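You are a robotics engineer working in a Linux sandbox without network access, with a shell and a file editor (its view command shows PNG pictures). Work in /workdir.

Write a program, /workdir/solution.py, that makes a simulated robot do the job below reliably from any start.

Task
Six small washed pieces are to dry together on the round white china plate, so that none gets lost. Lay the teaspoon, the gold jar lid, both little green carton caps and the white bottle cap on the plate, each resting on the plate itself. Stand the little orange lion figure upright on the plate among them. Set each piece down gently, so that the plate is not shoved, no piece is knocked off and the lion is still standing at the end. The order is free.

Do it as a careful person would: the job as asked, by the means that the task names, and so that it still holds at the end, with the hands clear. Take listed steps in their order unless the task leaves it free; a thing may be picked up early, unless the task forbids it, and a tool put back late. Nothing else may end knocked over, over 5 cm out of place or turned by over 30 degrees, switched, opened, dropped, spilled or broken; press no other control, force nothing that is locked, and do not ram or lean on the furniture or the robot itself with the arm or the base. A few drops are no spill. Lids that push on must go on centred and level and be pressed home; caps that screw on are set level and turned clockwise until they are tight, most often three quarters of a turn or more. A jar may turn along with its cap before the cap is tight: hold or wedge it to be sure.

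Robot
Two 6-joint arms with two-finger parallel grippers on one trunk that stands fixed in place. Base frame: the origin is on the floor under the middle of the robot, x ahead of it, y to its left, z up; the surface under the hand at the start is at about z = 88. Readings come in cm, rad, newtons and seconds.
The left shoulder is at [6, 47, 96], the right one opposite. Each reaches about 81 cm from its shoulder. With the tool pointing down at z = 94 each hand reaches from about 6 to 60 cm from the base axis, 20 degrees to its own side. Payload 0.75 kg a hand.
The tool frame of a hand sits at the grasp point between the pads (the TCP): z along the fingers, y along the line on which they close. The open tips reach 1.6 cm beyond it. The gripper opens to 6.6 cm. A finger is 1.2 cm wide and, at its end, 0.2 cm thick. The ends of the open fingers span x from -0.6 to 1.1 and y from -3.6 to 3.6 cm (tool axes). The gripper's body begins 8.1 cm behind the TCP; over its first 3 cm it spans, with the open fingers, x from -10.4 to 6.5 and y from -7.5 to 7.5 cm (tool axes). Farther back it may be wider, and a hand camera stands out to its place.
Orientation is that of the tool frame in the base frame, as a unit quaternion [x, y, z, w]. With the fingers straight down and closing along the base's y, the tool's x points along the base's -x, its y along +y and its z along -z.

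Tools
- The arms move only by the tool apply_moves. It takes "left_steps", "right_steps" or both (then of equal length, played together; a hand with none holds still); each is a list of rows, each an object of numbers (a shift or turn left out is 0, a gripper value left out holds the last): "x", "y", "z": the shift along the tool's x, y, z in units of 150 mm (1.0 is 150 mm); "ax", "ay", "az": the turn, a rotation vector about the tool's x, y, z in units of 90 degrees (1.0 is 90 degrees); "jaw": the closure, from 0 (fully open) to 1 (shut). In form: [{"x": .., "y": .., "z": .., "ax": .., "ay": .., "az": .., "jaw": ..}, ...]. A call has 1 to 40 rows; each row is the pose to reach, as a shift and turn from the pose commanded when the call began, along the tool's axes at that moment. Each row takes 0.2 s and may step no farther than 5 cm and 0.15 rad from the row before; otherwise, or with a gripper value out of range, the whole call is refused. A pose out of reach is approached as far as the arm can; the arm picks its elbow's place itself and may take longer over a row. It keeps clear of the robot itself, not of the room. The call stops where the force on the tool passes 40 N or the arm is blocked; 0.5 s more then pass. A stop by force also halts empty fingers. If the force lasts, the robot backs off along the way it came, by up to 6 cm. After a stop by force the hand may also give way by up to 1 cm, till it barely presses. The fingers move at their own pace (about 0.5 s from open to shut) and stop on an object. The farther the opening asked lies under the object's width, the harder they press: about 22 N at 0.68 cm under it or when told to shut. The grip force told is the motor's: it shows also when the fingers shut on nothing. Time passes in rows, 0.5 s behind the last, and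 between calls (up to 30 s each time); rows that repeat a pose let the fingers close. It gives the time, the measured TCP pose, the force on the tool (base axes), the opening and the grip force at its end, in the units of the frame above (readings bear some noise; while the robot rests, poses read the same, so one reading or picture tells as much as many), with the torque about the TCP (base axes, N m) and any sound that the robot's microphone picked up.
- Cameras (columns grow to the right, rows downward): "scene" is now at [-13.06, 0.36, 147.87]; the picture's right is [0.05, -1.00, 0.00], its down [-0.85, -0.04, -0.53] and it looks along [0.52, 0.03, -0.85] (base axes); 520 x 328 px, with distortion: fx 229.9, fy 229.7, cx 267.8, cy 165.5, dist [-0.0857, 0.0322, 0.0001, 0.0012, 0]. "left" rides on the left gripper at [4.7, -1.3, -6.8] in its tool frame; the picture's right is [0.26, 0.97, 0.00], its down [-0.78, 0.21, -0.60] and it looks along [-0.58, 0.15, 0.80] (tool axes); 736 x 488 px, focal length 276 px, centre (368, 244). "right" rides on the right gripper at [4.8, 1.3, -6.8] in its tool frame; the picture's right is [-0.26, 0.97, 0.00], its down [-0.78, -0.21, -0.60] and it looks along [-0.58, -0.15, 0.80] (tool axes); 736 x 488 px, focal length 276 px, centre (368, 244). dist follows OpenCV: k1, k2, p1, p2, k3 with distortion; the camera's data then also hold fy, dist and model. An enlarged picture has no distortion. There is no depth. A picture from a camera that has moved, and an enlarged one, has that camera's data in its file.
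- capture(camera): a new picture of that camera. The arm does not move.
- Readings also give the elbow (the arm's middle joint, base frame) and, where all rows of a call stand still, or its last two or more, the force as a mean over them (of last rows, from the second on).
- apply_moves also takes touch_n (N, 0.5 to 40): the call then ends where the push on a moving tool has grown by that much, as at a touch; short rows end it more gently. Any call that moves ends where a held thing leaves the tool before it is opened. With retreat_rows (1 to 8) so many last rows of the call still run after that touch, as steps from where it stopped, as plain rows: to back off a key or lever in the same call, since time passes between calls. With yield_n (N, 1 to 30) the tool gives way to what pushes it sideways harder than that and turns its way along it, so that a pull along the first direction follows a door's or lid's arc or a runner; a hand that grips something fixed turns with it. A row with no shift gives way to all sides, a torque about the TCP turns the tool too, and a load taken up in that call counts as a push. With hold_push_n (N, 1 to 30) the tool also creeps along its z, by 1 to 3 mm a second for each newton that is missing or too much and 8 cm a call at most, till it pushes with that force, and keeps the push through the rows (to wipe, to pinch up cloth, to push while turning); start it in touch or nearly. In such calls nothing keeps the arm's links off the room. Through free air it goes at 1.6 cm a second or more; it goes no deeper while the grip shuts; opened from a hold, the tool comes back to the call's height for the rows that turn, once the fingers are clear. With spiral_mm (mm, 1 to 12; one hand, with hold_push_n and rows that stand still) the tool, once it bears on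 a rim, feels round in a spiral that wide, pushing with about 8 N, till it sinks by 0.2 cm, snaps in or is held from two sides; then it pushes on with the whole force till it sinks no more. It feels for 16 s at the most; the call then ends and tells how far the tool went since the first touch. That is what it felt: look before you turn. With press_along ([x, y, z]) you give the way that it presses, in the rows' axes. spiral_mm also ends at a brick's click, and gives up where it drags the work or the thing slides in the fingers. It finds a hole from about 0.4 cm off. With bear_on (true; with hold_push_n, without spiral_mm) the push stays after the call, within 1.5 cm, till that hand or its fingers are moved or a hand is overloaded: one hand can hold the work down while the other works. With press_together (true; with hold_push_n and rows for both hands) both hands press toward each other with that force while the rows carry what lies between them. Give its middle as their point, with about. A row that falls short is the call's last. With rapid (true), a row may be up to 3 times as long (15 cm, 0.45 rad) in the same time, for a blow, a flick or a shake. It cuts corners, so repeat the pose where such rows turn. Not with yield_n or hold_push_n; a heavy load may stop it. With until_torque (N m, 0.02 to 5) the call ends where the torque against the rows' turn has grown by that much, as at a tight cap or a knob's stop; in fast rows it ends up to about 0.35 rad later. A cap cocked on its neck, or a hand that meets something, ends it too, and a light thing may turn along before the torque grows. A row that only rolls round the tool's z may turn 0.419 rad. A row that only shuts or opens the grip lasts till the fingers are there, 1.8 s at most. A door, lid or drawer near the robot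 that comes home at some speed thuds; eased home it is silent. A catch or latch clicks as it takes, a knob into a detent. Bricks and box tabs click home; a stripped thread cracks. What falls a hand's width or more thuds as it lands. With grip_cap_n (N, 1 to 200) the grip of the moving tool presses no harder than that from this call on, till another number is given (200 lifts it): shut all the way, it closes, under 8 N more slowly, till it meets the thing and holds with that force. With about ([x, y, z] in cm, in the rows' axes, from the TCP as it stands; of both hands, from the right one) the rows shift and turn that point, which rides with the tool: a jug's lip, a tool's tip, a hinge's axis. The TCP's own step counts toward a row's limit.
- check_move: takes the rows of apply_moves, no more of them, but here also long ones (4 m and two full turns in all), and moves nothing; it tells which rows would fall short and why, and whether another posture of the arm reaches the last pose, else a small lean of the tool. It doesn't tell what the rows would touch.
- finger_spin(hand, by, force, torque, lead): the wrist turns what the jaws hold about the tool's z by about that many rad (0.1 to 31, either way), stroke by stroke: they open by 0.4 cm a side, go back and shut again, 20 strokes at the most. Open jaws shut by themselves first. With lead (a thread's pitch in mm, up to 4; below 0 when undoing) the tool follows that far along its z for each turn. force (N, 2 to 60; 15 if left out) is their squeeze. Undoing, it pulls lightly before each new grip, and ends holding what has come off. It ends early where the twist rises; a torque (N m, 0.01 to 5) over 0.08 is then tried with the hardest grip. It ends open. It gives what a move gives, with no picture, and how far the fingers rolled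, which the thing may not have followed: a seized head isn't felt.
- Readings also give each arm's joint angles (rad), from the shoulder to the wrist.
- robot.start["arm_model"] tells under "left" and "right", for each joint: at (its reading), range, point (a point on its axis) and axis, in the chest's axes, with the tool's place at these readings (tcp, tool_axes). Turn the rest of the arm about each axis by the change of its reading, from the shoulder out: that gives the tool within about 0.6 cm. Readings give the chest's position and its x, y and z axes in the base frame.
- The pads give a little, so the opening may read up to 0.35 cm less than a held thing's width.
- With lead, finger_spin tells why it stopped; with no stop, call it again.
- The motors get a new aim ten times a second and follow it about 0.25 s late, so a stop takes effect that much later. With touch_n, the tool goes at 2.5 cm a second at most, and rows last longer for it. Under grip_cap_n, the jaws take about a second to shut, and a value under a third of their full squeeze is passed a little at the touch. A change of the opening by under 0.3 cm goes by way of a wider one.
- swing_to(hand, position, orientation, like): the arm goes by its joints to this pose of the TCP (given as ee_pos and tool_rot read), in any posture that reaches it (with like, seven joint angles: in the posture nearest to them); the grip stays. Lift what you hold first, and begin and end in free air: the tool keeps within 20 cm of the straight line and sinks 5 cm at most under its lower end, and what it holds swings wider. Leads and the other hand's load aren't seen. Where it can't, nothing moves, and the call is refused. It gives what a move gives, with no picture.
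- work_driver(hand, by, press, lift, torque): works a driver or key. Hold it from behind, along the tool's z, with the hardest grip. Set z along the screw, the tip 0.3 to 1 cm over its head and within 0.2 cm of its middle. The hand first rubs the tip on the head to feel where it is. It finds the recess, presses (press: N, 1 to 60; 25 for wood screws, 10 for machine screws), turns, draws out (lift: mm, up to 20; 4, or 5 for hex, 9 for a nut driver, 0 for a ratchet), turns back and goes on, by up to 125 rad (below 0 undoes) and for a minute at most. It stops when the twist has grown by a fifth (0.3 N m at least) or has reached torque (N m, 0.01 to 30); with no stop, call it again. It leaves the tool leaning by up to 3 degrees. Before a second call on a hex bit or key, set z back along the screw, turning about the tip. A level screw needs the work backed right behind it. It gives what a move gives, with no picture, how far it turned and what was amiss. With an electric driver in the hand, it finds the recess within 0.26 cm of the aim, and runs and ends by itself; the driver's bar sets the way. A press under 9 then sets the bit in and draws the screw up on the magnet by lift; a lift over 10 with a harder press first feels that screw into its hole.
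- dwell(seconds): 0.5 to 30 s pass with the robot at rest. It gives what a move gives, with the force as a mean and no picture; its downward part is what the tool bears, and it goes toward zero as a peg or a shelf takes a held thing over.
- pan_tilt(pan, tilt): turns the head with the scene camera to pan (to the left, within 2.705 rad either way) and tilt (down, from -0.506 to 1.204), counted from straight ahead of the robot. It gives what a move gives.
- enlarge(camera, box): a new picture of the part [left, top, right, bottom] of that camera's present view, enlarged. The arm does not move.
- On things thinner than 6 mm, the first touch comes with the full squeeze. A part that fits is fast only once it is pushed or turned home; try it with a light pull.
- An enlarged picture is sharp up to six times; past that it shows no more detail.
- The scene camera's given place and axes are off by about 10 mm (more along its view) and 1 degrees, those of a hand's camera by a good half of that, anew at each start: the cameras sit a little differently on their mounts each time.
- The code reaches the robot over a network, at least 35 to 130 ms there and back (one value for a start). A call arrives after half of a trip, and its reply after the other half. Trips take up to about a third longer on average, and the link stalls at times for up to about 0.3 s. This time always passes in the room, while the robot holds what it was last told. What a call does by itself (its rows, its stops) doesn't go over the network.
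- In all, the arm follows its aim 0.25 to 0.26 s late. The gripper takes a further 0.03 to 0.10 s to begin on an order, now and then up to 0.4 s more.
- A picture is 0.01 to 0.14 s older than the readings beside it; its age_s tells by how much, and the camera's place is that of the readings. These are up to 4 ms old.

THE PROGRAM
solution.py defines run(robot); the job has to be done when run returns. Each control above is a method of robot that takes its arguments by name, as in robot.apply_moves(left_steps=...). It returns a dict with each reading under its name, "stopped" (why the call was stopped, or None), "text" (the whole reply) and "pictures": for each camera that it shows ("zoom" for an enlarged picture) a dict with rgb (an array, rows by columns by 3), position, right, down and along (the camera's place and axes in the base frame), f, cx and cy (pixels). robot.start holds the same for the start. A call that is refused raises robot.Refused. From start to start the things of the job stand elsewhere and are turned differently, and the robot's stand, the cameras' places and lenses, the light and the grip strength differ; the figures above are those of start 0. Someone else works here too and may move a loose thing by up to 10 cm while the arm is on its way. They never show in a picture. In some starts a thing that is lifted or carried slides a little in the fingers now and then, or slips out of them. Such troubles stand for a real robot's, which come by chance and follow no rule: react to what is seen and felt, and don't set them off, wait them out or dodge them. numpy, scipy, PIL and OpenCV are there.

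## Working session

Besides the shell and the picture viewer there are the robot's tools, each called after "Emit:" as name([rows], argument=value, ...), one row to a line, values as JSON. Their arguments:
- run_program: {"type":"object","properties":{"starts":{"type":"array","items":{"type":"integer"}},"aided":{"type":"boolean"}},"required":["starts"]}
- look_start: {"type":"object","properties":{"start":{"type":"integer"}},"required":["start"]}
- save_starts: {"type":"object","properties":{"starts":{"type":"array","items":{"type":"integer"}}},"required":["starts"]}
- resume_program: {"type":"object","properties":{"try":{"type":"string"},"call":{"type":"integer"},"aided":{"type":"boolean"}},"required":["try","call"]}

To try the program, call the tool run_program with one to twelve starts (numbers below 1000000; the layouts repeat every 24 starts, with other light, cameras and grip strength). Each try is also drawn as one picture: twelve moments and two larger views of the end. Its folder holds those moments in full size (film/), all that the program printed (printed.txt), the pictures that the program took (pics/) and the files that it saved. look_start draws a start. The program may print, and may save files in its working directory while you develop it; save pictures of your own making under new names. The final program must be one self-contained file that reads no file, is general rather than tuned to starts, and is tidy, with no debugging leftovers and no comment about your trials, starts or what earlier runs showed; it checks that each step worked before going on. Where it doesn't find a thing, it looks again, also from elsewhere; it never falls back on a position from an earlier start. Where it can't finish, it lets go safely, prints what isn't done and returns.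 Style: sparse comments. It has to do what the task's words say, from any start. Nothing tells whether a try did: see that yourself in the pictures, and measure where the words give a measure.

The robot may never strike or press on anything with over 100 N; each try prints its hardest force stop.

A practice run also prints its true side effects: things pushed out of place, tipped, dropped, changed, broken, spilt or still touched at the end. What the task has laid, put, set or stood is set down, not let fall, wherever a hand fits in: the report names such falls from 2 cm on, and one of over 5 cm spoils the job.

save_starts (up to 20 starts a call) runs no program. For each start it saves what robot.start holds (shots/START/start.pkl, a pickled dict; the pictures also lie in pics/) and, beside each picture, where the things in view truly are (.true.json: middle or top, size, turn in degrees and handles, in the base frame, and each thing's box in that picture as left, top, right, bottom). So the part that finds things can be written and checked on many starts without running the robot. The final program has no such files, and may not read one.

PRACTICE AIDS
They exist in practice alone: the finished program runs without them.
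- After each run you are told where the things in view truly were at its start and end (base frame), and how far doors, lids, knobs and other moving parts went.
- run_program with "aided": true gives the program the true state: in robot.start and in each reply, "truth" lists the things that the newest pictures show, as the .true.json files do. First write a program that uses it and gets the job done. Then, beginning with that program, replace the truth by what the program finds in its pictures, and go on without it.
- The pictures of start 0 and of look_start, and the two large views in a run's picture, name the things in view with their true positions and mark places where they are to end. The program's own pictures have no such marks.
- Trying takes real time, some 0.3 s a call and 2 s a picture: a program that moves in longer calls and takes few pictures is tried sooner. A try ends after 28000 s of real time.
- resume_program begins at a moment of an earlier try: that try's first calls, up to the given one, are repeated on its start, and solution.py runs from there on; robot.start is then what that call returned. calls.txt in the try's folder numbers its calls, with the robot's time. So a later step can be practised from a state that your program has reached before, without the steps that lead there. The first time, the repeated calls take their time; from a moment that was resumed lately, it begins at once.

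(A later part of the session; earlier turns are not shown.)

View /workdir/m1.png

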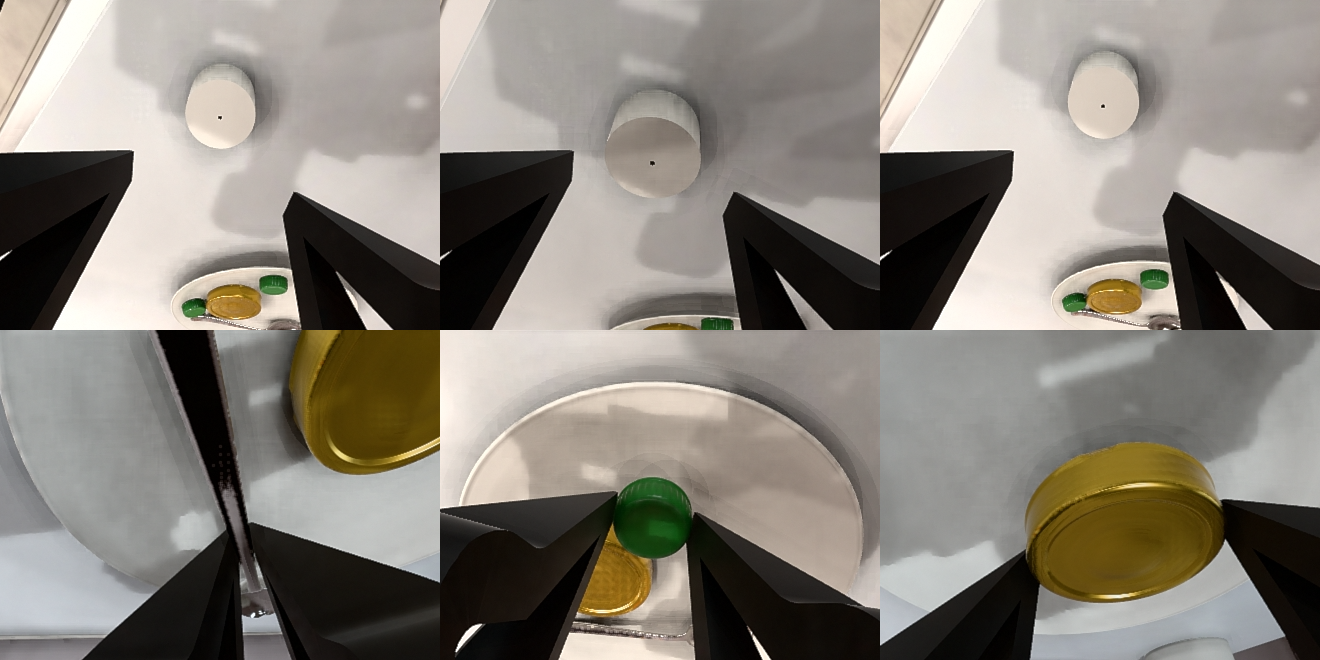

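```bash
cd /workdir; wc -l src/*.py dev/*.py; cat src/a_geom.py src/b_cam.py
```

```text
   85 src/a_geom.py
  186 src/b_cam.py
  250 src/c_things.py
   78 src/d_cal.py
  161 src/e_arm.py
  170 src/f_plan.py
  271 src/g_job.py
   42 dev/an.py
   47 dev/base.py
    7 dev/build.py
   35 dev/ex1.py
   49 dev/ex2.py
   45 dev/ex3.py
   81 dev/glob1.py
   27 dev/kin.py
   16 dev/lay.py
   46 dev/lib.py
   83 dev/pnp.py
    4 dev/t1.py
   20 dev/t10.py
   18 dev/t11.py
    9 dev/t12.py
    4 dev/t13.py
   54 dev/t2.py
   16 dev/t3.py
   55 dev/t4.py
   19 dev/t5.py
   26 dev/t6.py
   13 dev/t7.py
   13 dev/t8.py
   19 dev/t9.py
   35 dev/tail.py
 1984 total
"""Lay five small pieces on a plate and stand a lion figure among them.

The head camera surveys the counter, each arm is calibrated against what lies there, and the
hand cameras guide every grasp and every set-down. Lengths are in cm, angles in rad.
"""
import itertools
from dataclasses import dataclass, field

import cv2
import numpy as np
from scipy.optimize import least_squares
from scipy.spatial.transform import Rotation

COUNTER = 88.0
UP = np.array([0.0, 0.0, 1.0])
JOINTS = [0, 1, 3, 4, 5, 6]


def rot(v):
    return cv2.Rodrigues(np.asarray(v, float))[0]


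def rotvec(R):
    return Rotation.from_matrix(R).as_rotvec()


def tool(heading, lean=0.0):
    """Fingers down, closing across `heading`, their tips swung towards it by `lean`."""
    return rot(heading * UP) @ rot([0, -lean, 0]) @ np.diag([-1.0, 1.0, -1.0])


def wrap(angle):
    return (angle + np.pi) % (2 * np.pi) - np.pi


def bearing(v):
    return np.arctan2(v[1], v[0])


def flat(angle):
    return np.array([np.cos(angle), np.sin(angle), 0.0])


def apart(a, b):
    return np.hypot(a[0] - b[0], a[1] - b[1])


def lathe(profile, n=48):
    a = np.linspace(0, 2 * np.pi, n, endpoint=False)
    return np.vstack([np.c_[r * np.cos(a), r * np.sin(a), np.full(n, z)] for r, z in profile])


class Chain:
    """Kinematics of one arm."""

    def __init__(self, model, chest):
        self.at = np.array(model["at"])[JOINTS]
        self.range = np.array(model["range"])[JOINTS]
        self.points = np.array(model["point"])[JOINTS] + chest
        axes = np.array(model["axis"])[JOINTS]
        self.axes = axes / np.linalg.norm(axes, axis=1, keepdims=True)
        self.tcp = np.array(model["tcp"]) + chest
        self.frame = Rotation.from_matrix(np.array(model["tool_axes"]).T).as_matrix()
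        self.shoulder = self.points[1]

    def forward(self, q):
        """Tool position and frame, and each joint's axis and a point on it."""
        R, t, axes, points = np.eye(3), np.zeros(3), [], []
        for axis, point, turn in zip(self.axes, self.points, q - self.at):
            axes.append(R @ axis)
            points.append(R @ point + t)
            Q = rot(axis * turn)
            t, R = t + R @ (point - Q @ point), R @ Q
        return R @ self.tcp + t, R @ self.frame, np.array(axes), np.array(points)

    def inverse(self, p, R, q):
        """Joint angles near q for a tool pose, or None."""
        for _ in range(25):
            p0, R0, axes, points = self.forward(q)
            error = np.r_[p - p0, rotvec(R @ R0.T)]
            if np.abs(error).max() < 1e-5:
                return q
            step = np.linalg.lstsq(np.c_[np.cross(axes, p0 - points), axes].T, error, rcond=1e-5)[0]
            q = q + step * min(1.0, 0.4 / np.abs(step).max())
        return None


def camera_frame(picture):
    axes = np.stack([picture["right"], picture["down"], picture["along"]], 1)
    return np.array(picture["position"], float), Rotation.from_matrix(axes).as_matrix()


class HeadEye:
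    """The head camera; x is the turn and the shift of its mount."""
    spread = np.array([0.015] * 3 + [1.0] * 3)

    def __init__(self):
        self.x = np.zeros(6)

    def place(self, shot):
        C, R = shot.given
        return C + R @ self.x[3:], R @ rot(self.x[:3])

    def slopes(self, shot, X, g):
        """How residuals with gradient g at the points X change with x."""
        return -np.c_[np.cross(X - shot.C, g) @ shot.R, g @ shot.R]


class HandEye:
    """A hand camera and the true geometry of its arm; x is the turn and the shift of the
    mount, the offset of each joint, its give under gravity, and the shift of the arm's base."""
    spread = np.array([0.012] * 3 + [0.6, 0.6, 1.0] + [0.02] * 3 + [0.07] * 3 + [0.01] * 6 + [0.15] * 3)

    def __init__(self, chain):
        self.chain, self.x = chain, np.zeros(21)
        self.offset = self.bias = self.frame = None

    def learn_mount(self, views):
        """The nominal mount, from pairs of joint readings and pictures."""
        tools = [self.chain.forward(q)[:2] for q, _ in views]
        cameras = [camera_frame(picture) for _, picture in views]
        fit = np.linalg.lstsq(np.vstack([np.c_[R, np.eye(3)] for _, R in tools]),
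                              np.hstack([c[0] - t[0] for c, t in zip(cameras, tools)]), rcond=None)[0]
        self.offset, self.bias = fit[:3], fit[3:]
        self.frame = Rotation.from_matrix([t[1].T @ c[1] for c, t in zip(cameras, tools)]).mean().as_matrix()

    def shot(self, picture, q, gap):
        """The picture's own place is steadier than the joint readings, so they are taken from it."""
        C, Rc = camera_frame(picture)
        R = Rc @ self.frame.T
        return Shot(picture, self, self.chain.inverse(C - self.bias - R @ self.offset, R, q), gap)

    def load(self, q):
        p, R, axes, points = self.chain.forward(q)
        return np.cross(axes, p - 11 * R[:, 2] - points)[:, 2] / [1, 50, 30, 10, 10, 10]

    def bend(self, q):
        return self.x[6:12] + self.x[12:18] * self.load(q)

    def tool(self, q):
        p, R = self.chain.forward(q + self.bend(q))[:2]
        return p + self.x[18:], R

    def joints(self, p, R, near):
        q = self.chain.inverse(p - self.x[18:], R, near)
        return None if q is None else q - self.bend(q - self.bend(q))

    def place(self, shot):
        p, R = shot.hand = self.tool(shot.q)
        return p + R @ (self.offset + self.frame @ self.x[3:6]), R @ self.frame @ rot(self.x[:3])

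    def slopes(self, shot, X, g):
        axes, points = self.chain.forward(shot.q + self.bend(shot.q))[2:]
        joints = np.cross(X, g) @ axes.T - g @ np.cross(axes, points).T
        return -np.c_[np.cross(X - shot.C, g) @ shot.R, g @ shot.R, joints, joints * self.load(shot.q), g]


def finger(side, gap, top):
    """Corners of one finger in the tool frame, from its tip back to z = top."""
    return np.array([[x, side * (gap / 2 + y), 1.6 - back] for back in (0.0, 1.6 - top)
                     for x in (-0.41 - 0.154 * back, 0.70 + 0.209 * back)
                     for y in (0.1, 0.24 + 0.408 * back)])


class Shot:
    """A white-balanced picture together with the camera's corrected place."""

    def __init__(self, picture, eye, q=None, gap=None):
        rgb = cv2.GaussianBlur(np.asarray(picture["rgb"], np.float32), (0, 0), 0.6)
        pixels = rgb[::4, ::4].reshape(-1, 3)
        low = pixels.min(1)
        self.rgb = rgb / np.median(pixels[low >= np.percentile(low, 70)], 0).clip(20)
        self.size = np.array(rgb.shape[1::-1])
        self.f, self.centre = picture["f"], np.array([picture["cx"], picture["cy"]]) - 0.5
        self.eye, self.q, self.gap, self.given = eye, q, gap, camera_frame(picture)
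        self.update()
        self.mask_fingers()

    def update(self):
        self.C, self.R = self.eye.place(self)

    def fingers(self, top):
        p, R = self.hand
        return [p + finger(side, self.gap, top) @ R.T for side in (-1, 1)]

    def mask_fingers(self):
        hidden = np.zeros(self.rgb.shape[:2], np.uint8)
        for corners in self.fingers(-6.0) if self.q is not None else []:
            hull = cv2.convexHull(self.project(corners).astype(np.int32))
            cv2.fillConvexPoly(hidden, hull, 1)
        self.hidden = cv2.dilate(hidden, np.ones((7, 7), np.uint8))

    def depth(self, X):
        return (X - self.C) @ self.R[:, 2]

    def project(self, X):
        d = (X - self.C) @ self.R
        return self.centre + self.f * d[..., :2] / np.maximum(d[..., 2:], 0.3)

    def ground(self, uv, z):
        ray = self.R @ np.r_[(uv - self.centre) / self.f, 1.0]
        return self.C + ray * (z - self.C[2]) / min(ray[2], -1e-3)

    def sample(self, image, uv, outside=0.0):
        uv = uv.astype(np.float32)
        return cv2.remap(image, uv[..., 0], uv[..., 1], cv2.INTER_LINEAR, borderValue=outside)

    def shows(self, uv):
        return self.sample(self.hidden, uv, 1) == 0

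    def top_view(self, low, high, z, step):
        """The picture laid on the plane at z: pixels, where they are valid, and their places."""
        x, y = np.meshgrid(np.arange(low[0], high[0], step), np.arange(low[1], high[1], step))
        X = np.dstack([x, y, np.full_like(x, z)])
        uv = self.project(X)
        return self.sample(self.rgb, uv), self.shows(uv) & (self.depth(X) > 1), X

    def outline(self, parts):
        """Points along the silhouette of convex parts, and its outward normals in the picture."""
        points, normals, hulls = [], [], []
        for part in parts:
            if self.depth(part).min() < 1.0:
                continue
            uv = self.project(part)
            ring = cv2.convexHull(uv.astype(np.float32), returnPoints=False).ravel()
            side = np.roll(uv[ring], -1, 0) - uv[ring]
            length = np.linalg.norm(side, axis=1) + 1e-9
            ends = np.cumsum(length)
            along = np.linspace(0, ends[-1], int(np.clip(ends[-1] / 3, 12, 160)), endpoint=False)
            i = np.searchsorted(ends, along)
            share = ((ends[i] - along) / length[i])[:, None]
            points.append(share * part[ring][i] + (1 - share) * part[np.roll(ring, -1)][i])
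            normal = side[:, ::-1] * [1, -1] / length[:, None]
            normals.append(normal[i])
            hulls.append((normal, (normal * uv[ring]).sum(1)))
        if not points:
            return np.zeros((0, 3)), np.zeros((0, 2))
        owner = np.repeat(np.arange(len(points)), [len(p) for p in points])
        points, normals = np.vstack(points), np.vstack(normals)
        uv, keep = self.project(points), np.ones(len(points), bool)
        for k, (normal, offset) in enumerate(hulls):
            keep &= (owner == k) | ((uv @ normal.T - offset).max(1) > 0.5)
        return points[keep], normals[keep]

    def edges(self, X, normals, channel, span, least=0.03, masked=True):
        """Search along the normals for the steepest drop of a colour channel.
        Gives the points with an edge, its pixel and normal, and how many points were in view."""
        if not len(X):
            return X, normals, normals, 0
        steps = np.arange(-span - 1, span + 1.1, 0.5)
        uv = self.project(X)
        line = uv[:, None] + steps[:, None] * normals[:, None]
        seen = ((line > 0) & (line < self.size - 1)).all((1, 2))
        if masked:
            seen &= self.shows(uv[:, None] + np.array([-2, 0, 2])[:, None] * normals[:, None]).all(1)
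        value = self.sample(self.rgb, line) @ np.asarray(channel, float)
        drop = value[:, :-3] - value[:, 3:]
        if masked:
            drop *= self.shows(line)[:, :-3] & self.shows(line)[:, 3:]
        j = drop.argmax(1)
        i = np.flatnonzero(seen & (j > 0) & (j < drop.shape[1] - 1) & (drop.max(1) > least))
        a, b, c = (drop[i, j[i] + k] for k in (-1, 0, 1))
        shift = steps[j[i]] + 0.75 + 0.25 * (a - c) / (a - 2 * b + c - 1e-9)
        return X[i], uv[i] + shift[:, None] * normals[i], normals[i], int(seen.sum())

    def misfit(self, X, pixels, normals):
        """Distances of projected points from their edges, and the gradient by the points."""
        d = (X - self.C) @ self.R
        across = (normals * d[:, :2]).sum(1) / d[:, 2]
        g = np.c_[normals, -across] * (self.f / d[:, 2:]) @ self.R.T
        return ((self.project(X) - pixels) * normals).sum(1), g
```

```bash
cd /workdir; cat src/c_things.py src/d_cal.py
```

```text
@dataclass(eq=False)
class Kind:
    name: str
    parts: list
    channel: tuple
    height: float
    discs: list
    hues: tuple = None
    width: float = 0.0
    grip: tuple = (0.0, 0.0, 0.0)
    depth: float = 0.0


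def ball(radii, centre, n=160):
    k = np.arange(n) + 0.5
    z = 1 - 2 * k / n
    r = np.sqrt(1 - z * z)
    return np.c_[r * np.cos(2.4 * k), r * np.sin(2.4 * k), z] * radii + centre


def lion_parts():
    mane = [ball(0.57, [1.42 * np.sin(t), 0.32, 2.28 + 1.43 * np.cos(t)]) for t in np.linspace(-2.09, 2.09, 7)]
    return [lathe([(1.0, 0), (1.0, 1.5)]), ball([1.62, 1.27, 1.56], [0, 0, 2.33], 400)] + mane


def spoon_parts():
    stations = [(-6.9, 0.35, 0.15), (-5.5, 0.46, 0.35), (-2.0, 0.31, 0.5), (1.0, 0.2, 0.85), (2.5, 0.22, 1.05)]
    handle = [np.array([[x, side * w, z + dz] for x, w, z in pair for side in (-1, 1) for dz in (-0.08, 0.08)])
              for pair in zip(stations, stations[1:])]
    return handle + [lathe([(1.0, 0.85), (0.6, 0.25)], 32) * [2.25, 1.4, 1] + [4.7, 0, 0]]


BRIGHT, DARK = (1 / 3,) * 3, (-1 / 3,) * 3
PLATE = Kind("plate", [lathe([(9.97, 1.93), (9.97, 1.98)], 72)], BRIGHT, 2.0, [(0, 10.0)])
ROLL = Kind("kitchen roll", [lathe([(5.6, 0), (5.6, 23)])], BRIGHT, 23.0, [(0, 5.7)])
BOTTLE = Kind("spray bottle", [], BRIGHT, 27.0, [(-2.7, 3.4), (0, 3.4), (2.7, 3.4)])
GOLD = Kind("gold jar lid", [lathe([(2.96, 0), (2.92, 1.27), (2.72, 1.35)])], (0.7, 0.7, -1.4), 1.4,
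            [(0, 3.05)], (36.5, 62), 6.0, (0, 0, 0.85), 0.6)
GREEN = Kind("green carton cap", [lathe([(1.3, 0), (1.26, 0.92), (1.09, 1.07)])], (-1, 2, -1), 1.1,
             [(0, 1.35)], (85, 165), 2.6, (0, 0, 0.75), 0.5)
WHITE = Kind("white bottle cap", [lathe([(1.69, 1.77)])], BRIGHT, 1.8, [(0, 1.7)], None, 3.4, (0, 0, 1.1), 0.8)
SPOON = Kind("teaspoon", spoon_parts(), DARK, 1.4,
             [(x, 0.6) for x in np.arange(-6.4, 3, 1.2)] + [(4.0, 1.45), (5.5, 1.45)], None, 0.6, (-0.5, 0, 0.65), 0.45)
LION = Kind("lion", lion_parts(), (1, 0, -1), 4.2, [(0, 1.9)], (14, 36.5), 3.4, (0, 0, 2.33), 1.3)
PIECES = {GOLD: 1, SPOON: 1, GREEN: 2, WHITE: 1, LION: 1}
SEARCH = np.array([20.0, -48.0]), np.array([73.0, 50.0])


@dataclass(eq=False)
class Thing:
    kind: Kind
    pos: np.ndarray
    R: np.ndarray = field(default_factory=lambda: np.eye(3))
    score: float = 0.0

    def copy(self):
        return Thing(self.kind, self.pos.copy(), self.R, self.score)

    def parts(self):
        return [self.pos + part @ self.R.T for part in self.kind.parts]

    def middle(self):
        return self.pos + self.R[:, 2] * self.kind.height / 2

    def yaw(self):
        return bearing(self.R[:, 0])

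    def discs(self):
        """The footprint as rows of x, y and radius."""
        x, r = np.array(self.kind.discs).T
        return np.c_[self.middle()[:2] + x[:, None] * self.R[:2, 0], r]


def dish(r):
    """Height of the plate's inside over the counter at a distance from its middle."""
    return np.interp(r, [5.2, 10.0], [0.9, 2.0])


def support(p, plate):
    over = plate is not None and apart(p, plate.pos) < 9.5
    return COUNTER + (dish(apart(p, plate.pos)) if over else 0.0)


def robust_step(rows, residuals, scale, x, spread):
    """One Gauss-Newton step on pixel residuals, with a prior that keeps x within its spread."""
    weight = 0.5 / np.sqrt(1 + (residuals / scale) ** 2)
    A = np.vstack([rows * weight[:, None], np.diag(1 / spread)])
    return -np.linalg.solve(A.T @ A, A.T @ np.r_[residuals * weight, x / spread])


def refit(thing, shots, shift=(2, 2, 1e-3), turn=(1e-3,) * 3, spans=(0.6, 0.3, 0.1)):
    """Move a thing until its outline lies on edges; its score is the share of outline that does."""
    thing, x = thing.copy(), np.zeros(6)
    for span in spans:
        found, seen, total = [], 0, 0
        for shot in shots:
            pixels = np.clip(span * shot.f / max(shot.depth(thing.middle()), 5), 2, 30)
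            outline = shot.outline(thing.parts())
            X, uv, normals, count = shot.edges(*outline, thing.kind.channel, pixels)
            found.append((shot, (X - thing.pos) @ thing.R, uv, normals, np.full(len(X), pixels / 3)))
            seen, total = seen + count, total + len(outline[0])
        scale = np.hstack([f[4] for f in found])
        if len(scale) < 6:
            thing.score = 0.0
            return thing
        for _ in range(3):
            rows, residuals, pivot = [], [], thing.middle()
            for shot, own, uv, normals, _ in found:
                X = thing.pos + own @ thing.R.T
                r, g = shot.misfit(X, uv, normals)
                rows.append(np.c_[g, np.cross(X - pivot, g)])
                residuals.append(r)
            step = robust_step(np.vstack(rows), np.hstack(residuals), scale, x, np.r_[shift, turn])
            x += step
            thing.pos = pivot + step[:3] + rot(step[3:]) @ (thing.pos - pivot)
            thing.R = rot(step[3:]) @ thing.R
    thing.score = (np.abs(np.hstack(residuals)) < 1.6 * scale).sum() / max(seen, 0.4 * total)
    return thing


def coloured(shot, hues):
    hue, saturation, value = cv2.split(cv2.cvtColor(shot.rgb, cv2.COLOR_RGB2HSV))
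    mask = (hue > hues[0]) & (hue < hues[1]) & (saturation > 0.42) & (value > 0.12) & (shot.hidden == 0)
    return cv2.morphologyEx(mask.astype(np.uint8), cv2.MORPH_OPEN, np.ones((3, 3), np.uint8))


def blobs(shot, kind):
    """Middles of the patches that have a kind's colour and about its size."""
    _, _, stats, middles = cv2.connectedComponentsWithStats(coloured(shot, kind.hues))
    for stat, uv in zip(stats[1:], middles[1:]):
        pos = shot.ground(uv, COUNTER + kind.height / 2) - UP * kind.height / 2
        if shot.depth(pos) < 100:
            hull = cv2.convexHull(shot.project(pos + np.vstack(kind.parts)).astype(np.float32))
            if 0.3 < stat[4] / cv2.contourArea(hull) < 1.7:
                yield uv


def peaks(score, places, least, count, size=15):
    rows, columns = np.nonzero((score == cv2.dilate(score, np.ones((size, size), np.uint8))) & (score > least))
    order = np.argsort(-score[rows, columns])[:count]
    return [(places[rows[k], columns[k]], score[rows[k], columns[k]], (rows[k], columns[k])) for k in order]


def ring_score(rgb, valid, radius, blur=0.8):
    """How much each pixel looks like the middle of a bright disc, from -1 to 1."""
    grey = cv2.GaussianBlur(np.log(rgb.mean(2) + 0.05), (0, 0), blur)
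    gy, gx = np.gradient(grey)
    gain = cv2.erode(valid.astype(np.float32), np.ones((5, 5), np.uint8)) / (np.hypot(gx, gy) + 0.012)
    y, x = np.mgrid[-int(radius) - 3:int(radius) + 4, -int(radius) - 3:int(radius) + 4]
    r = np.hypot(x, y) + 1e-6
    band = np.exp(-0.5 * ((r - radius) / blur) ** 2)
    band /= band.sum() * r
    return -cv2.filter2D(gx * gain, -1, x * band) - cv2.filter2D(gy * gain, -1, y * band)


def plates(shot):
    rgb, valid, places = shot.top_view(*SEARCH, COUNTER + 1.95, 0.25)
    for place, _, _ in peaks(ring_score(rgb, valid, 39.9, 1.2), places, 0.12, 2):
        yield refit(Thing(PLATE, place - 1.95 * UP), [shot])


def white_caps(shot, plate):
    rgb, valid, places = shot.top_view(*SEARCH, COUNTER + 1.8, 0.15)
    score = ring_score(rgb, valid, 11.3)
    plain = (rgb.min(2) > 0.45) & (rgb.min(2) > 0.75 * rgb.max(2))
    disc = cv2.getStructuringElement(cv2.MORPH_ELLIPSE, (19, 19)).astype(np.float32)
    score *= cv2.filter2D(plain.astype(np.float32), -1, disc / disc.sum()) > 0.9
    for place, value, _ in peaks(score, places, 0.2, 3):
        cap = refit(grounded(shot, WHITE, shot.project(place), 1.77, plate), [shot], spans=(0.3, 0.1))
        cap.score *= min(1.0, value / 0.5)
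        yield cap


def spoons(shot, plate):
    step = 0.2
    rgb, valid, places = shot.top_view(*SEARCH, COUNTER + 0.7, step)
    grey = rgb.mean(2)
    ground = cv2.morphologyEx(grey, cv2.MORPH_CLOSE, cv2.getStructuringElement(cv2.MORPH_ELLIPSE, (21, 21)))
    vivid = cv2.dilate((np.ptp(rgb, axis=2) > 0.22).astype(np.uint8), np.ones((3, 3), np.uint8))
    dark = np.clip((1 - grey / (ground + 1e-3) - 0.08) / 0.3, 0, 1) * (vivid == 0) * valid
    dark = np.where(ground < 0.4, valid, dark).astype(np.float32)
    y, x = np.mgrid[-42:43, -42:43] * step
    best, angles = np.zeros_like(dark), np.zeros_like(dark)
    for angle in np.radians(np.arange(0, 360, 5)):
        u, v = x * np.cos(angle) + y * np.sin(angle), y * np.cos(angle) - x * np.sin(angle)
        oval, stem = np.hypot((u - 4.7) / 2.25, v / 1.4), np.abs(u + 2.3) < 4.4
        pairs = ((oval < 0.9, (oval > 1.35) & (oval < 1.65)),
                 (stem & (np.abs(v) < 0.3), stem & (np.abs(np.abs(v) - 1.1) < 0.3)))
        score = np.minimum(*(cv2.filter2D(dark, -1, a / a.sum() - b / b.sum()) for a, b in pairs))
        angles[score > best] = angle
        best = np.maximum(best, score)
    for place, value, pixel in peaks(best, places, 0.25, 2):
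        spoon = grounded(shot, SPOON, shot.project(place), 0.7, plate)
        spoon.R, spoon.score = rot(angles[pixel] * UP), min(1.0, value / 0.6)
        yield spoon


def grounded(shot, kind, uv, rise, plate):
    """The thing whose point at `rise` over its foot is seen at a pixel."""
    pos = shot.ground(uv, COUNTER + rise + 0.9)
    for _ in range(2):
        pos = shot.ground(uv, support(pos, plate) + rise)
    return Thing(kind, pos - rise * UP)


def standing_lion(lion, shots):
    turned = (Thing(LION, lion.pos, rot(yaw * UP)) for yaw in np.arange(8) * np.pi / 4)
    return max((refit(t, shots, turn=(1e-3, 1e-3, 0.5)) for t in turned), key=lambda t: t.score)


def candidates(shot, kind, plate):
    if kind is PLATE:
        return list(plates(shot))
    if kind.hues is None:
        return list((spoons if kind is SPOON else white_caps)(shot, plate))
    things = [grounded(shot, kind, uv, kind.height / 2, plate) for uv in blobs(shot, kind)]
    return [standing_lion(t, [shot]) if kind is LION else refit(t, [shot]) for t in things]


def find(shots, kind, count, plate=None, avoid=()):
    """The best distinct sightings of a kind that are clear of the things in `avoid`."""
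    chosen = []
    for thing in sorted((t for s in shots for t in candidates(s, kind, plate)), key=lambda t: -t.score):
        inside = (thing.pos[:2] > SEARCH[0]).all() and (thing.pos[:2] < SEARCH[1]).all()
        if (thing.score > 0.4 and inside and all(apart(thing.pos, t.pos) > 2.2 for t in chosen)
                and all(gap_between(thing, t) > -1.0 for t in avoid)):
            chosen.append(thing)
    return chosen[:count]


def gap_between(a, b):
    a, b = a.discs(), b.discs()
    return (np.linalg.norm(a[:, None, :2] - b[:, :2], axis=2) - a[:, 2:] - b[:, 2]).min()


def tall_things(shot):
    """The kitchen roll, known by its top and its dark core, and the spray bottle, by its label."""
    found = []
    rgb, valid, places = shot.top_view(SEARCH[0] + [15, 0], SEARCH[1] + [8, 0], COUNTER + ROLL.height, 0.25)
    score = np.minimum(2 * ring_score(rgb, valid, 22.4, 1.2), -ring_score(rgb, valid, 8.0, 1.2))
    for place, value, _ in peaks(score, places, 0.25, 1):
        found.append(Thing(ROLL, place - ROLL.height * UP, score=value))
    label = cv2.morphologyEx(coloured(shot, (10, 36.5)), cv2.MORPH_CLOSE, np.ones((7, 7), np.uint8))
    for left, top, width, height, area in cv2.connectedComponentsWithStats(label)[2][1:]:
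        foot = shot.ground(np.array([left + width / 2, top + height]), COUNTER + 1.0)
        if area * (shot.depth(foot) / shot.f) ** 2 > 24 and foot[0] < SEARCH[1][0] and abs(foot[1]) < 45:
            found.append(Thing(BOTTLE, np.array([foot[0] + 2.9, foot[1], COUNTER]), rot(np.pi / 2 * UP)))
    return found


def finger_outline(shot):
    X, normals = shot.outline(shot.fingers(-2.5))
    near_tip = (X - shot.hand[0]) @ shot.hand[1][:, 2] > -1.0
    return X[near_tip], normals[near_tip]


def find_fingers(eye, shots):
    """Shift a hand camera's mount until the fingertips lie where every picture is dark."""
    shot = shots[0]
    dark = (np.max([s.rgb.mean(2) for s in shots], 0) < 0.45).astype(np.float32)
    X, normals = finger_outline(shot)
    shifts = np.stack(np.meshgrid(*(np.arange(-k, k, 0.15) for k in (1.8, 1.8, 3.0))), -1).reshape(-1, 3)
    uv = shot.project(X[::2] - (shifts @ shot.R.T)[:, None])
    score = (shot.sample(dark, uv - 5 * normals[::2]) - shot.sample(dark, uv + 5 * normals[::2])).mean(1)
    eye.x[3:6] += shifts[np.argmax(score - 0.003 * (shifts ** 2).sum(1))]


def rough_sighting(shot, thing):
    middle, near = thing.middle(), []
    if shot.q is None:
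        near = [shot.project(middle)]
    elif thing.kind.hues:
        near = [uv for uv in blobs(shot, thing.kind) if apart(shot.ground(uv, middle[2]), middle) < 7]
    if len(near) != 1:
        return np.zeros((0, 3)), np.zeros((0, 2)), np.zeros((0, 2))
    return np.array([middle] * 2), np.array(near * 2), np.eye(2)


def calibrate(shots, things):
    """Fit all cameras, the arms' geometry and the things' places to the pictures together.
    Gives each camera's median misfit in pixels."""
    eyes = list(dict.fromkeys(s.eye for s in shots))
    first = dict(zip(eyes, np.cumsum([0] + [len(e.x) for e in eyes])))
    spread = np.hstack([e.spread for e in eyes] + [np.full(2 * len(things), 10.0)])
    base = len(spread) - 2 * len(things)
    for eye in eyes:
        if isinstance(eye, HandEye):
            find_fingers(eye, [s for s in shots if s.eye is eye])
    for shot in shots:
        shot.update()
    for span in (None, 10, 6, 3, 2, 2):
        terms = []
        for shot in shots:
            shot.mask_fingers()
            if shot.q is not None:
                X, uv, normals, _ = shot.edges(*finger_outline(shot), DARK, span or 10, 0.15, masked=False)
                terms.append((shot, None, (X - shot.hand[0]) @ shot.hand[1], uv, normals))
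            for k, thing in enumerate(things):
                if span:
                    X, uv, normals, _ = shot.edges(*shot.outline(thing.parts()), thing.kind.channel, span)
                else:
                    X, uv, normals = rough_sighting(shot, thing)
                terms.append((shot, k, X - thing.pos, uv, normals))
        for scale in [span / 4] * 2 if span else [40, 20, 10, 5, 3]:
            rows, residuals, misfits = [], [], {eye: [] for eye in eyes}
            for shot, k, own, uv, normals in terms:
                X = shot.hand[0] + own @ shot.hand[1].T if k is None else things[k].pos + own
                r, g = shot.misfit(X, uv, normals)
                row, slopes = np.zeros((len(r), len(spread))), shot.eye.slopes(shot, X, g)
                if k is None:
                    slopes[:, 6:] = 0
                else:
                    row[:, base + 2 * k:base + 2 * k + 2] = g[:, :2]
                    misfits[shot.eye].extend(np.abs(r))
                row[:, first[shot.eye]:first[shot.eye] + len(shot.eye.x)] = slopes
                rows.append(row)
                residuals.append(r)
            x = np.hstack([e.x for e in eyes] + [np.zeros(2 * len(things))])
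            step = robust_step(np.vstack(rows), np.hstack(residuals), scale, x, spread)
            for eye in eyes:
                eye.x += step[first[eye]:first[eye] + len(eye.x)]
            for thing, move in zip(things, step[base:].reshape(-1, 2)):
                thing.pos[:2] += move
            for shot in shots:
                shot.update()
    return {eye: np.median(m) if len(m) > 100 else np.inf for eye, m in misfits.items()}
```

```bash
cd /workdir; cat src/e_arm.py src/f_plan.py
```

```text
class Trouble(Exception):
    """A step did not work, and the counter has to be looked at anew."""


OPEN = 6.6
REACH = 57.3


class Arm:
    """One arm. A pose is x, y, z, heading and lean of the true tool. Each joint follows its
    order only outside a band of friction and sag, which is allowed for and learnt on the way."""

    def __init__(self, robot, side):
        self.robot, self.side = robot, side
        self.sign = 1 if side == "left" else -1
        self.chain = Chain(robot.start["arm_model"][side], np.array(robot.start["chest position"]))
        self.eye = HandEye(self.chain)
        self.home = np.array([25.0, 41.0 * self.sign, 113.0, -0.3 * self.sign, 0.0])
        self.learnt = np.zeros((2, 6))
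        self.pose = self.order = self.held = None
        self.jaw, self.lost_track = 0.0, True
        self.read(robot.start)

    def read(self, reply):
        self.q = np.array(reply[self.side + "_joint angles"])[JOINTS]
        self.gap = reply[self.side + "_finger_gap"]

    def where(self):
        return self.eye.tool(self.q)

    def picture(self):
        return self.robot.capture(camera=self.side)["pictures"][self.side]

    def look(self):
        return self.eye.shot(self.picture(), self.q, self.gap)

    def radial(self, p):
        return bearing(p[:2] - self.chain.shoulder[:2])

    def distance(self, p):
        return apart(p, self.chain.shoulder)

    def overreach(self, pose, reach=REACH):
        """How far the wrist would lie beyond its comfortable reach, and in which direction."""
        wrist = pose[:3] - 20 * tool(*pose[3:])[:, 2] - self.chain.shoulder
        return np.hypot(*wrist[:2]) - np.sqrt(reach ** 2 - wrist[2] ** 2), flat(bearing(wrist))

    def drawn_in(self, pose, reach=REACH):
        excess, direction = self.overreach(pose, reach)
        return np.r_[pose[:3] - max(excess, 0.0) * direction, pose[3:]]

    def can_take(self, pose):
        if self.overreach(pose)[0] > 1e-6:
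            return False
        guess = np.array([-self.radial(pose), 0.2, 1.3, 0.0, 1.5, wrap(pose[3] - self.radial(pose))])
        q = self.eye.joints(pose[:3], tool(*pose[3:]), guess)
        return q is not None and bool(np.all((q > self.chain.range[:, 0] + 0.08) & (q < self.chain.range[:, 1] - 0.08)))

    def between(self, a, b, share):
        """A pose on the straight way from a to b, the wrist rolling evenly."""
        pose = a + share * (b - a)
        twists = [wrap(end[3] - self.radial(end)) for end in (a, b)]
        pose[3] = self.radial(pose) + twists[0] + share * (twists[1] - twists[0])
        return pose

    def band(self, q):
        """Joint angle less order for each joint while it rises and while it falls."""
        reach = self.distance(self.chain.forward(q)[3][4])
        middle = np.array([0, 0.45 * reach, 6.5, 0, 0, 0]) / 1000
        half = np.array([4, 0.38 * reach, 8.5, 4, 5, 5]) / 1000
        rising, falling = np.array([middle - half, middle + half]) + self.learnt
        return rising, np.maximum(falling, rising)

    def send(self, orders, **options):
        orders, path = list(orders), [self.order]
        for order in orders:
            steps = 1
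            (p0, R0), (p1, R1) = (self.chain.forward(o)[:2] for o in (path[-1], order))
            steps += int(max(np.linalg.norm(p1 - p0) / 4.6, np.linalg.norm(rotvec(R0.T @ R1)) / 0.14))
            path += list(np.linspace(path[-1], order, steps + 1)[1:])
        for k in range(1, len(path), 40):
            p0, R0 = self.chain.forward(self.order)[:2]
            rows = []
            for order in path[k:k + 40]:
                p, R = self.chain.forward(order)[:2]
                values = np.r_[R0.T @ (p - p0) / 15, rotvec(R0.T @ R) / (np.pi / 2), self.jaw]
                rows.append(dict(zip(("x", "y", "z", "ax", "ay", "az", "jaw"), values.tolist())))
            reply = self.robot.apply_moves(**{self.side + "_steps": rows}, **options)
            self.read(reply)
            self.order = order
            if reply["stopped"]:
                self.order, self.lost_track = self.q, True
                self.pose[:3] = self.where()[0]
                raise Trouble(f"the {self.side} arm was stopped: {reply['stopped']}")

    def glide(self, *poses, pace=2.5):
        """Go through the poses, easing in and out of each. Gives what is left to go."""
        q, lag, orders = self.q, self.q - self.order, []
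        start = np.r_[self.where()[0], self.pose[3:]]
        for pose in poses:
            turn = np.abs(self.between(start, pose, 1e-3) - self.between(start, pose, 0))[3:].sum() * 1e3
            n = 2 + int(1.5 * max(np.linalg.norm(pose[:3] - start[:3]) / pace, turn / 0.1))
            for t in np.arange(1, n + 1) / n:
                step = self.drawn_in(self.between(start, pose, t * t * (3 - 2 * t)), REACH + 1.0)
                target = self.eye.joints(step[:3], tool(*step[3:]), q)
                if target is None:
                    raise Trouble(f"the {self.side} arm can't go there")
                rising, falling = self.band(target)
                lag = np.clip(lag - 8 * (target - q), rising, falling)
                q = target
                orders.append(q - lag)
            start = pose
        self.pose = np.array(poses[-1], float)
        self.send(orders + orders[-1:])
        self.learnt += np.array([lag == rising, lag == falling]) * np.clip(self.q - q, -0.01, 0.01)
        self.learnt = np.clip(self.learnt, -0.015, 0.015)
        dev('glide', self.side, self.pose[:3] - self.where()[0], (self.q - q) * 1000, self.learnt * 1000)  # dev
        return self.pose[:3] - self.where()[0]

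    def settle(self, pose, across, other, tries=4):
        """Go to a pose, to within `across` along the fingers' closing line and `other` otherwise."""
        for _ in range(tries):
            error = np.abs(self.glide(pose, pace=1.5) @ tool(pose[3]))
            if np.all(error < [other, across, other]):
                break

    def sink(self, depth, step):
        """Lower the tool in small steps. Tells whether it came to rest on something first."""
        lag, R = self.q - self.order, tool(*self.pose[3:])
        start = self.where()[0]
        q, behind = self.q, [0.0]
        for drop in np.arange(step, depth + step / 2, step):
            target = self.eye.joints(np.r_[self.pose[:2], start[2] - drop], R, q)
            if target is None:
                break
            rising, falling = self.band(target)
            lag, q = np.clip(lag - 8 * (target - q), np.minimum(rising, lag), np.maximum(falling, lag)), target
            self.send([q - lag] * 2)
            self.pose[2] = self.where()[0][2]
            behind.append(self.pose[2] - (start[2] - drop))
            dev('sink', self.side, drop, self.pose[2], behind[-1])  # dev
            if behind[-1] - min(behind) > 0.27:
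                return True
        return False

    def relax(self):
        """Take the strain off the joints, so that the tool stays where it is."""
        self.send([self.q - np.mean(self.band(self.q), 0)])

    def set_gap(self, gap, **options):
        self.jaw = float(np.clip(1 - gap / OPEN, 0, 1))
        self.send([self.order] * 2, **options)

    def go_home(self):
        """Swing to the resting pose, which also makes the order known again."""
        p, R = self.home[:3], tool(*self.home[3:])
        self.read(self.robot.swing_to(hand=self.side, position=p.tolist(),
                                      orientation=Rotation.from_matrix(R).as_quat().tolist()))
        self.order, self.pose, self.lost_track = self.chain.inverse(p, R, self.q), self.home.copy(), False


LEANS = (0.0, 0.15, 0.3, 0.4, 0.5, 0.58, 0.65)
TWISTS = np.arange(-1.8, 1.81, 0.3)
TRAVEL = COUNTER + 7.0


def box(x, y, z, n):
    return np.array(list(itertools.product(*(np.linspace(*span, k) for span, k in zip((x, y, z), n)))))


PALM = np.vstack([box((-3.3, 3.3), (-7.5, 7.5), (-10, -7.5), (3, 9, 2)),
                  box((4.4, 6.6), (-2.6, 2.6), (-9.2, -6.6), (3, 5, 2)),
                  box((-10.5, -4), (-2.3, 2.3), (-13.5, -9.7), (4, 3, 2)),
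                  box((-3.2, 3.2), (-3.2, 3.2), (-24, -12), (2, 2, 4))])


def hand_points(gap):
    """Points on the outside of the gripper, in the tool frame."""
    fingers = [box((-0.5 - 0.3 * back, 0.7 + 0.3 * back), (gap / 2, gap / 2 + 0.25 + 0.42 * back),
                   (1.6 - back,) * 2, (3, 2, 1)) for back in (0, 0.6, 1.2, 2, 3, 4, 5, 6, 7.5)]
    return np.vstack(fingers + [f * [1, -1, 1] for f in fingers] + [PALM])


def columns(things):
    """Things as upright cylinders: x, y, radius and top."""
    rows = [np.c_[t.discs(), np.full(len(t.kind.discs), t.middle()[2] + t.kind.height / 2)] for t in things]
    return np.vstack(rows + [np.zeros((1, 4))])


def clearance(points, poses, obstacles):
    X = np.vstack([pose[:3] + points @ tool(*pose[3:]).T for pose in poses])
    beside = np.hypot(X[:, :1] - obstacles[:, 0], X[:, 1:2] - obstacles[:, 1]) - obstacles[:, 2]
    over = X[:, 2:] - obstacles[:, 3]
    tall = obstacles[:, 3] > TRAVEL
    return (np.maximum(beside, over) - 0.7 * tall).min()


def tip_height(pose):
    return pose[2] - 1.6 * np.cos(pose[4]) - 0.7 * np.sin(pose[4]) if pose[4] > 0 else \
        pose[2] - 1.6 * np.cos(pose[4]) + 0.4 * np.sin(pose[4])


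def raised(pose, rise):
    return pose + [0, 0, rise, 0, 0]


def at_height(pose, tips):
    return raised(pose, tips - tip_height(pose))


def grasp_pose(thing, heading, lean, floor):
    kind = thing.kind
    p = thing.pos + thing.R @ kind.grip - tool(heading, lean) @ [0.15, 0, 1.6 - kind.depth]
    pose = np.r_[p, heading, lean]
    return at_height(pose, max(tip_height(pose), floor + 0.25))


def best_grasp(arm, thing, headings, lean, gap, obstacles):
    """The cost and heading of the easiest clear pose with the fingers round a thing."""
    points, options = hand_points(gap), []
    for heading in headings:
        pose = grasp_pose(thing, heading, lean, thing.pos[2])
        if arm.overreach(raised(pose, 1.0))[0] < 0:
            room = clearance(points, [pose, arm.drawn_in(raised(pose, 4))], obstacles)
            if room > 0.1:
                twist = wrap(heading - arm.radial(pose))
                options.append((0.3 * twist ** 2 + 2 * max(0.0, 1.2 - room) ** 2, heading, pose))
    return next(((cost, heading) for cost, heading, pose in sorted(options, key=lambda o: o[0])
                 if arm.can_take(pose)), None)


@dataclass
class Plan:
    cost: float
    arm: Arm
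    piece: Thing
    goal: Thing
    heading: float
    lean: float
    gap: float


def around(arm, thing):
    return arm.radial(thing.pos) + TWISTS


def plan_transfer(arm, piece, goal, others):
    """How one arm can take a piece to its goal, with the same lean at both ends; or None."""
    width, plans = piece.kind.width, []
    obstacles = [columns(t for t in others if t.kind is not PLATE or apart(t.pos, end.pos) > 9.5)
                 for end in (piece, goal)]
    if piece.kind is SPOON:
        choices = [([piece.yaw() + flip], [goal.yaw() + flip]) for flip in (0, np.pi)]
    else:
        choices = [(around(arm, piece), around(arm, goal))]
    for slack in (2.0, 1.0):
        gap = min(OPEN, width + slack)
        for lean, (taking, putting) in itertools.product(LEANS, choices):
            put = best_grasp(arm, goal, putting, lean, min(OPEN, width + 1.0), obstacles[1])
            take = put and best_grasp(arm, piece, taking, lean, gap, obstacles[0])
            if take:
                plans.append(Plan(take[0] + put[0] + 2 * lean + 2 - slack, arm, piece, goal, take[1], lean, gap))
        if plans:
            break
    return min(plans, key=lambda plan: plan.cost, default=None)


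def route(arm, start, end, points, obstacles):
    """The cost and the poses of the shortest clear way, straight or by one corner."""
    way = end[:3] - start[:3]
    aside = np.r_[flat(bearing(way) + np.pi / 2), 0, 0]
    ways = [[end]] + [[arm.drawn_in(arm.between(start, end, share) + offset * aside), end]
                      for offset in (4, -4, 8, -8, 13, -13) for share in (0.5, 0.15, 0.85)]
    best = None
    for poses in ways:
        legs = list(zip([start] + poses, poses))
        length = sum(np.linalg.norm(b[:3] - a[:3]) for a, b in legs)
        if best and length > best[0] or min(arm.distance(p) for p in poses) < 18:
            continue
        room = clearance(points, [arm.between(a, b, t) for a, b in legs
                                  for t in np.linspace(0, 1, 3 + int(apart(a, b) / 1.5))], obstacles)
        cost = length + 40 * max(0.0, 1.2 - room) + 1000 * (room < 0)
        if best is None or cost < best[0]:
            best = cost, poses
    return best


def arrange(plate, placed, waiting, arms):
    """Goals on the plate for the waiting pieces: apart from each other, near the middle, the lion
    on the flat, and each within easy reach of the arm that goes with it."""
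    fixed = np.vstack([t.discs() for t in placed] + [np.zeros((0, 3))]) - np.r_[plate.pos[:2], 0]
    owner = np.repeat(np.arange(len(waiting)), [len(t.kind.discs) for t in waiting])
    along, radius = np.vstack([t.kind.discs for t in waiting]).T
    group = np.r_[owner, np.full(len(fixed), -1)]
    i, j = np.nonzero(np.triu(group[:, None] != group))
    radii = np.r_[radius, fixed[:, 2]]
    shoulders = np.array([arm.chain.shoulder[:2] for arm in arms]) - plate.pos[:2]
    lion, spoon = (np.array([t.kind is kind for t in waiting]) for kind in (LION, SPOON))
    facing = np.array([arm.radial(plate.pos) + np.pi * (np.cos(t.yaw() - arm.radial(t.pos)) < 0)
                       for t, arm in zip(waiting, arms)])

    def strain(x):
        xy, yaw = x[:-1].reshape(-1, 2), x[-1]
        centres = xy[owner] + along[:, None] * flat(yaw)[:2]
        every = np.vstack([centres, fixed[:, :2]])
        gaps = np.linalg.norm(every[i] - every[j], axis=1) - radii[i] - radii[j]
        outer = np.linalg.norm(centres, axis=1) + radius
        reach = np.linalg.norm(xy - shoulders, axis=1)
        far = np.clip((reach - 55) / 8, 0.3, 1.5)
        return np.maximum(0, np.r_[1.5 * (1.5 - gaps), 4 * (0.9 - gaps), 0.3 * (outer - 5.5) / (1 + spoon[owner]),
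                                   4 * (outer - 8.8), 2 * lion * (np.linalg.norm(xy, axis=1) - 2.6),
                                   0.06 * (reach - 55), 0.7 * (reach - 64.5),
                                   1.2 * spoon * far * np.abs(wrap(yaw - facing))])

    rng = np.random.default_rng(0)
    tries = [least_squares(strain, np.r_[rng.uniform(-5, 5, 2 * len(waiting)), facing[spoon].sum() + rng.normal(0, 0.5)],
                           max_nfev=25, ftol=1e-3) for _ in range(24)]
    x = min(tries, key=lambda r: r.cost).x
    goals = [Thing(t.kind, plate.pos + np.r_[xy, 0], rot(x[-1] * UP)) for t, xy in zip(waiting, x[:-1].reshape(-1, 2))]
    for goal in goals:
        goal.pos[2] = touching_height(goal, plate)
    return goals


def touching_height(thing, plate):
    """The height of a thing's foot when its lowest point meets the plate or the counter."""
    X = np.vstack(thing.parts() if thing.kind is not WHITE else [thing.pos + lathe([(1.7, 0)]) @ thing.R.T])
    r = np.hypot(*(X[:, :2] - plate.pos[:2]).T)
    return thing.pos[2] + (COUNTER + np.where(r < 10, dish(r), 0) - X[:, 2]).max()
```

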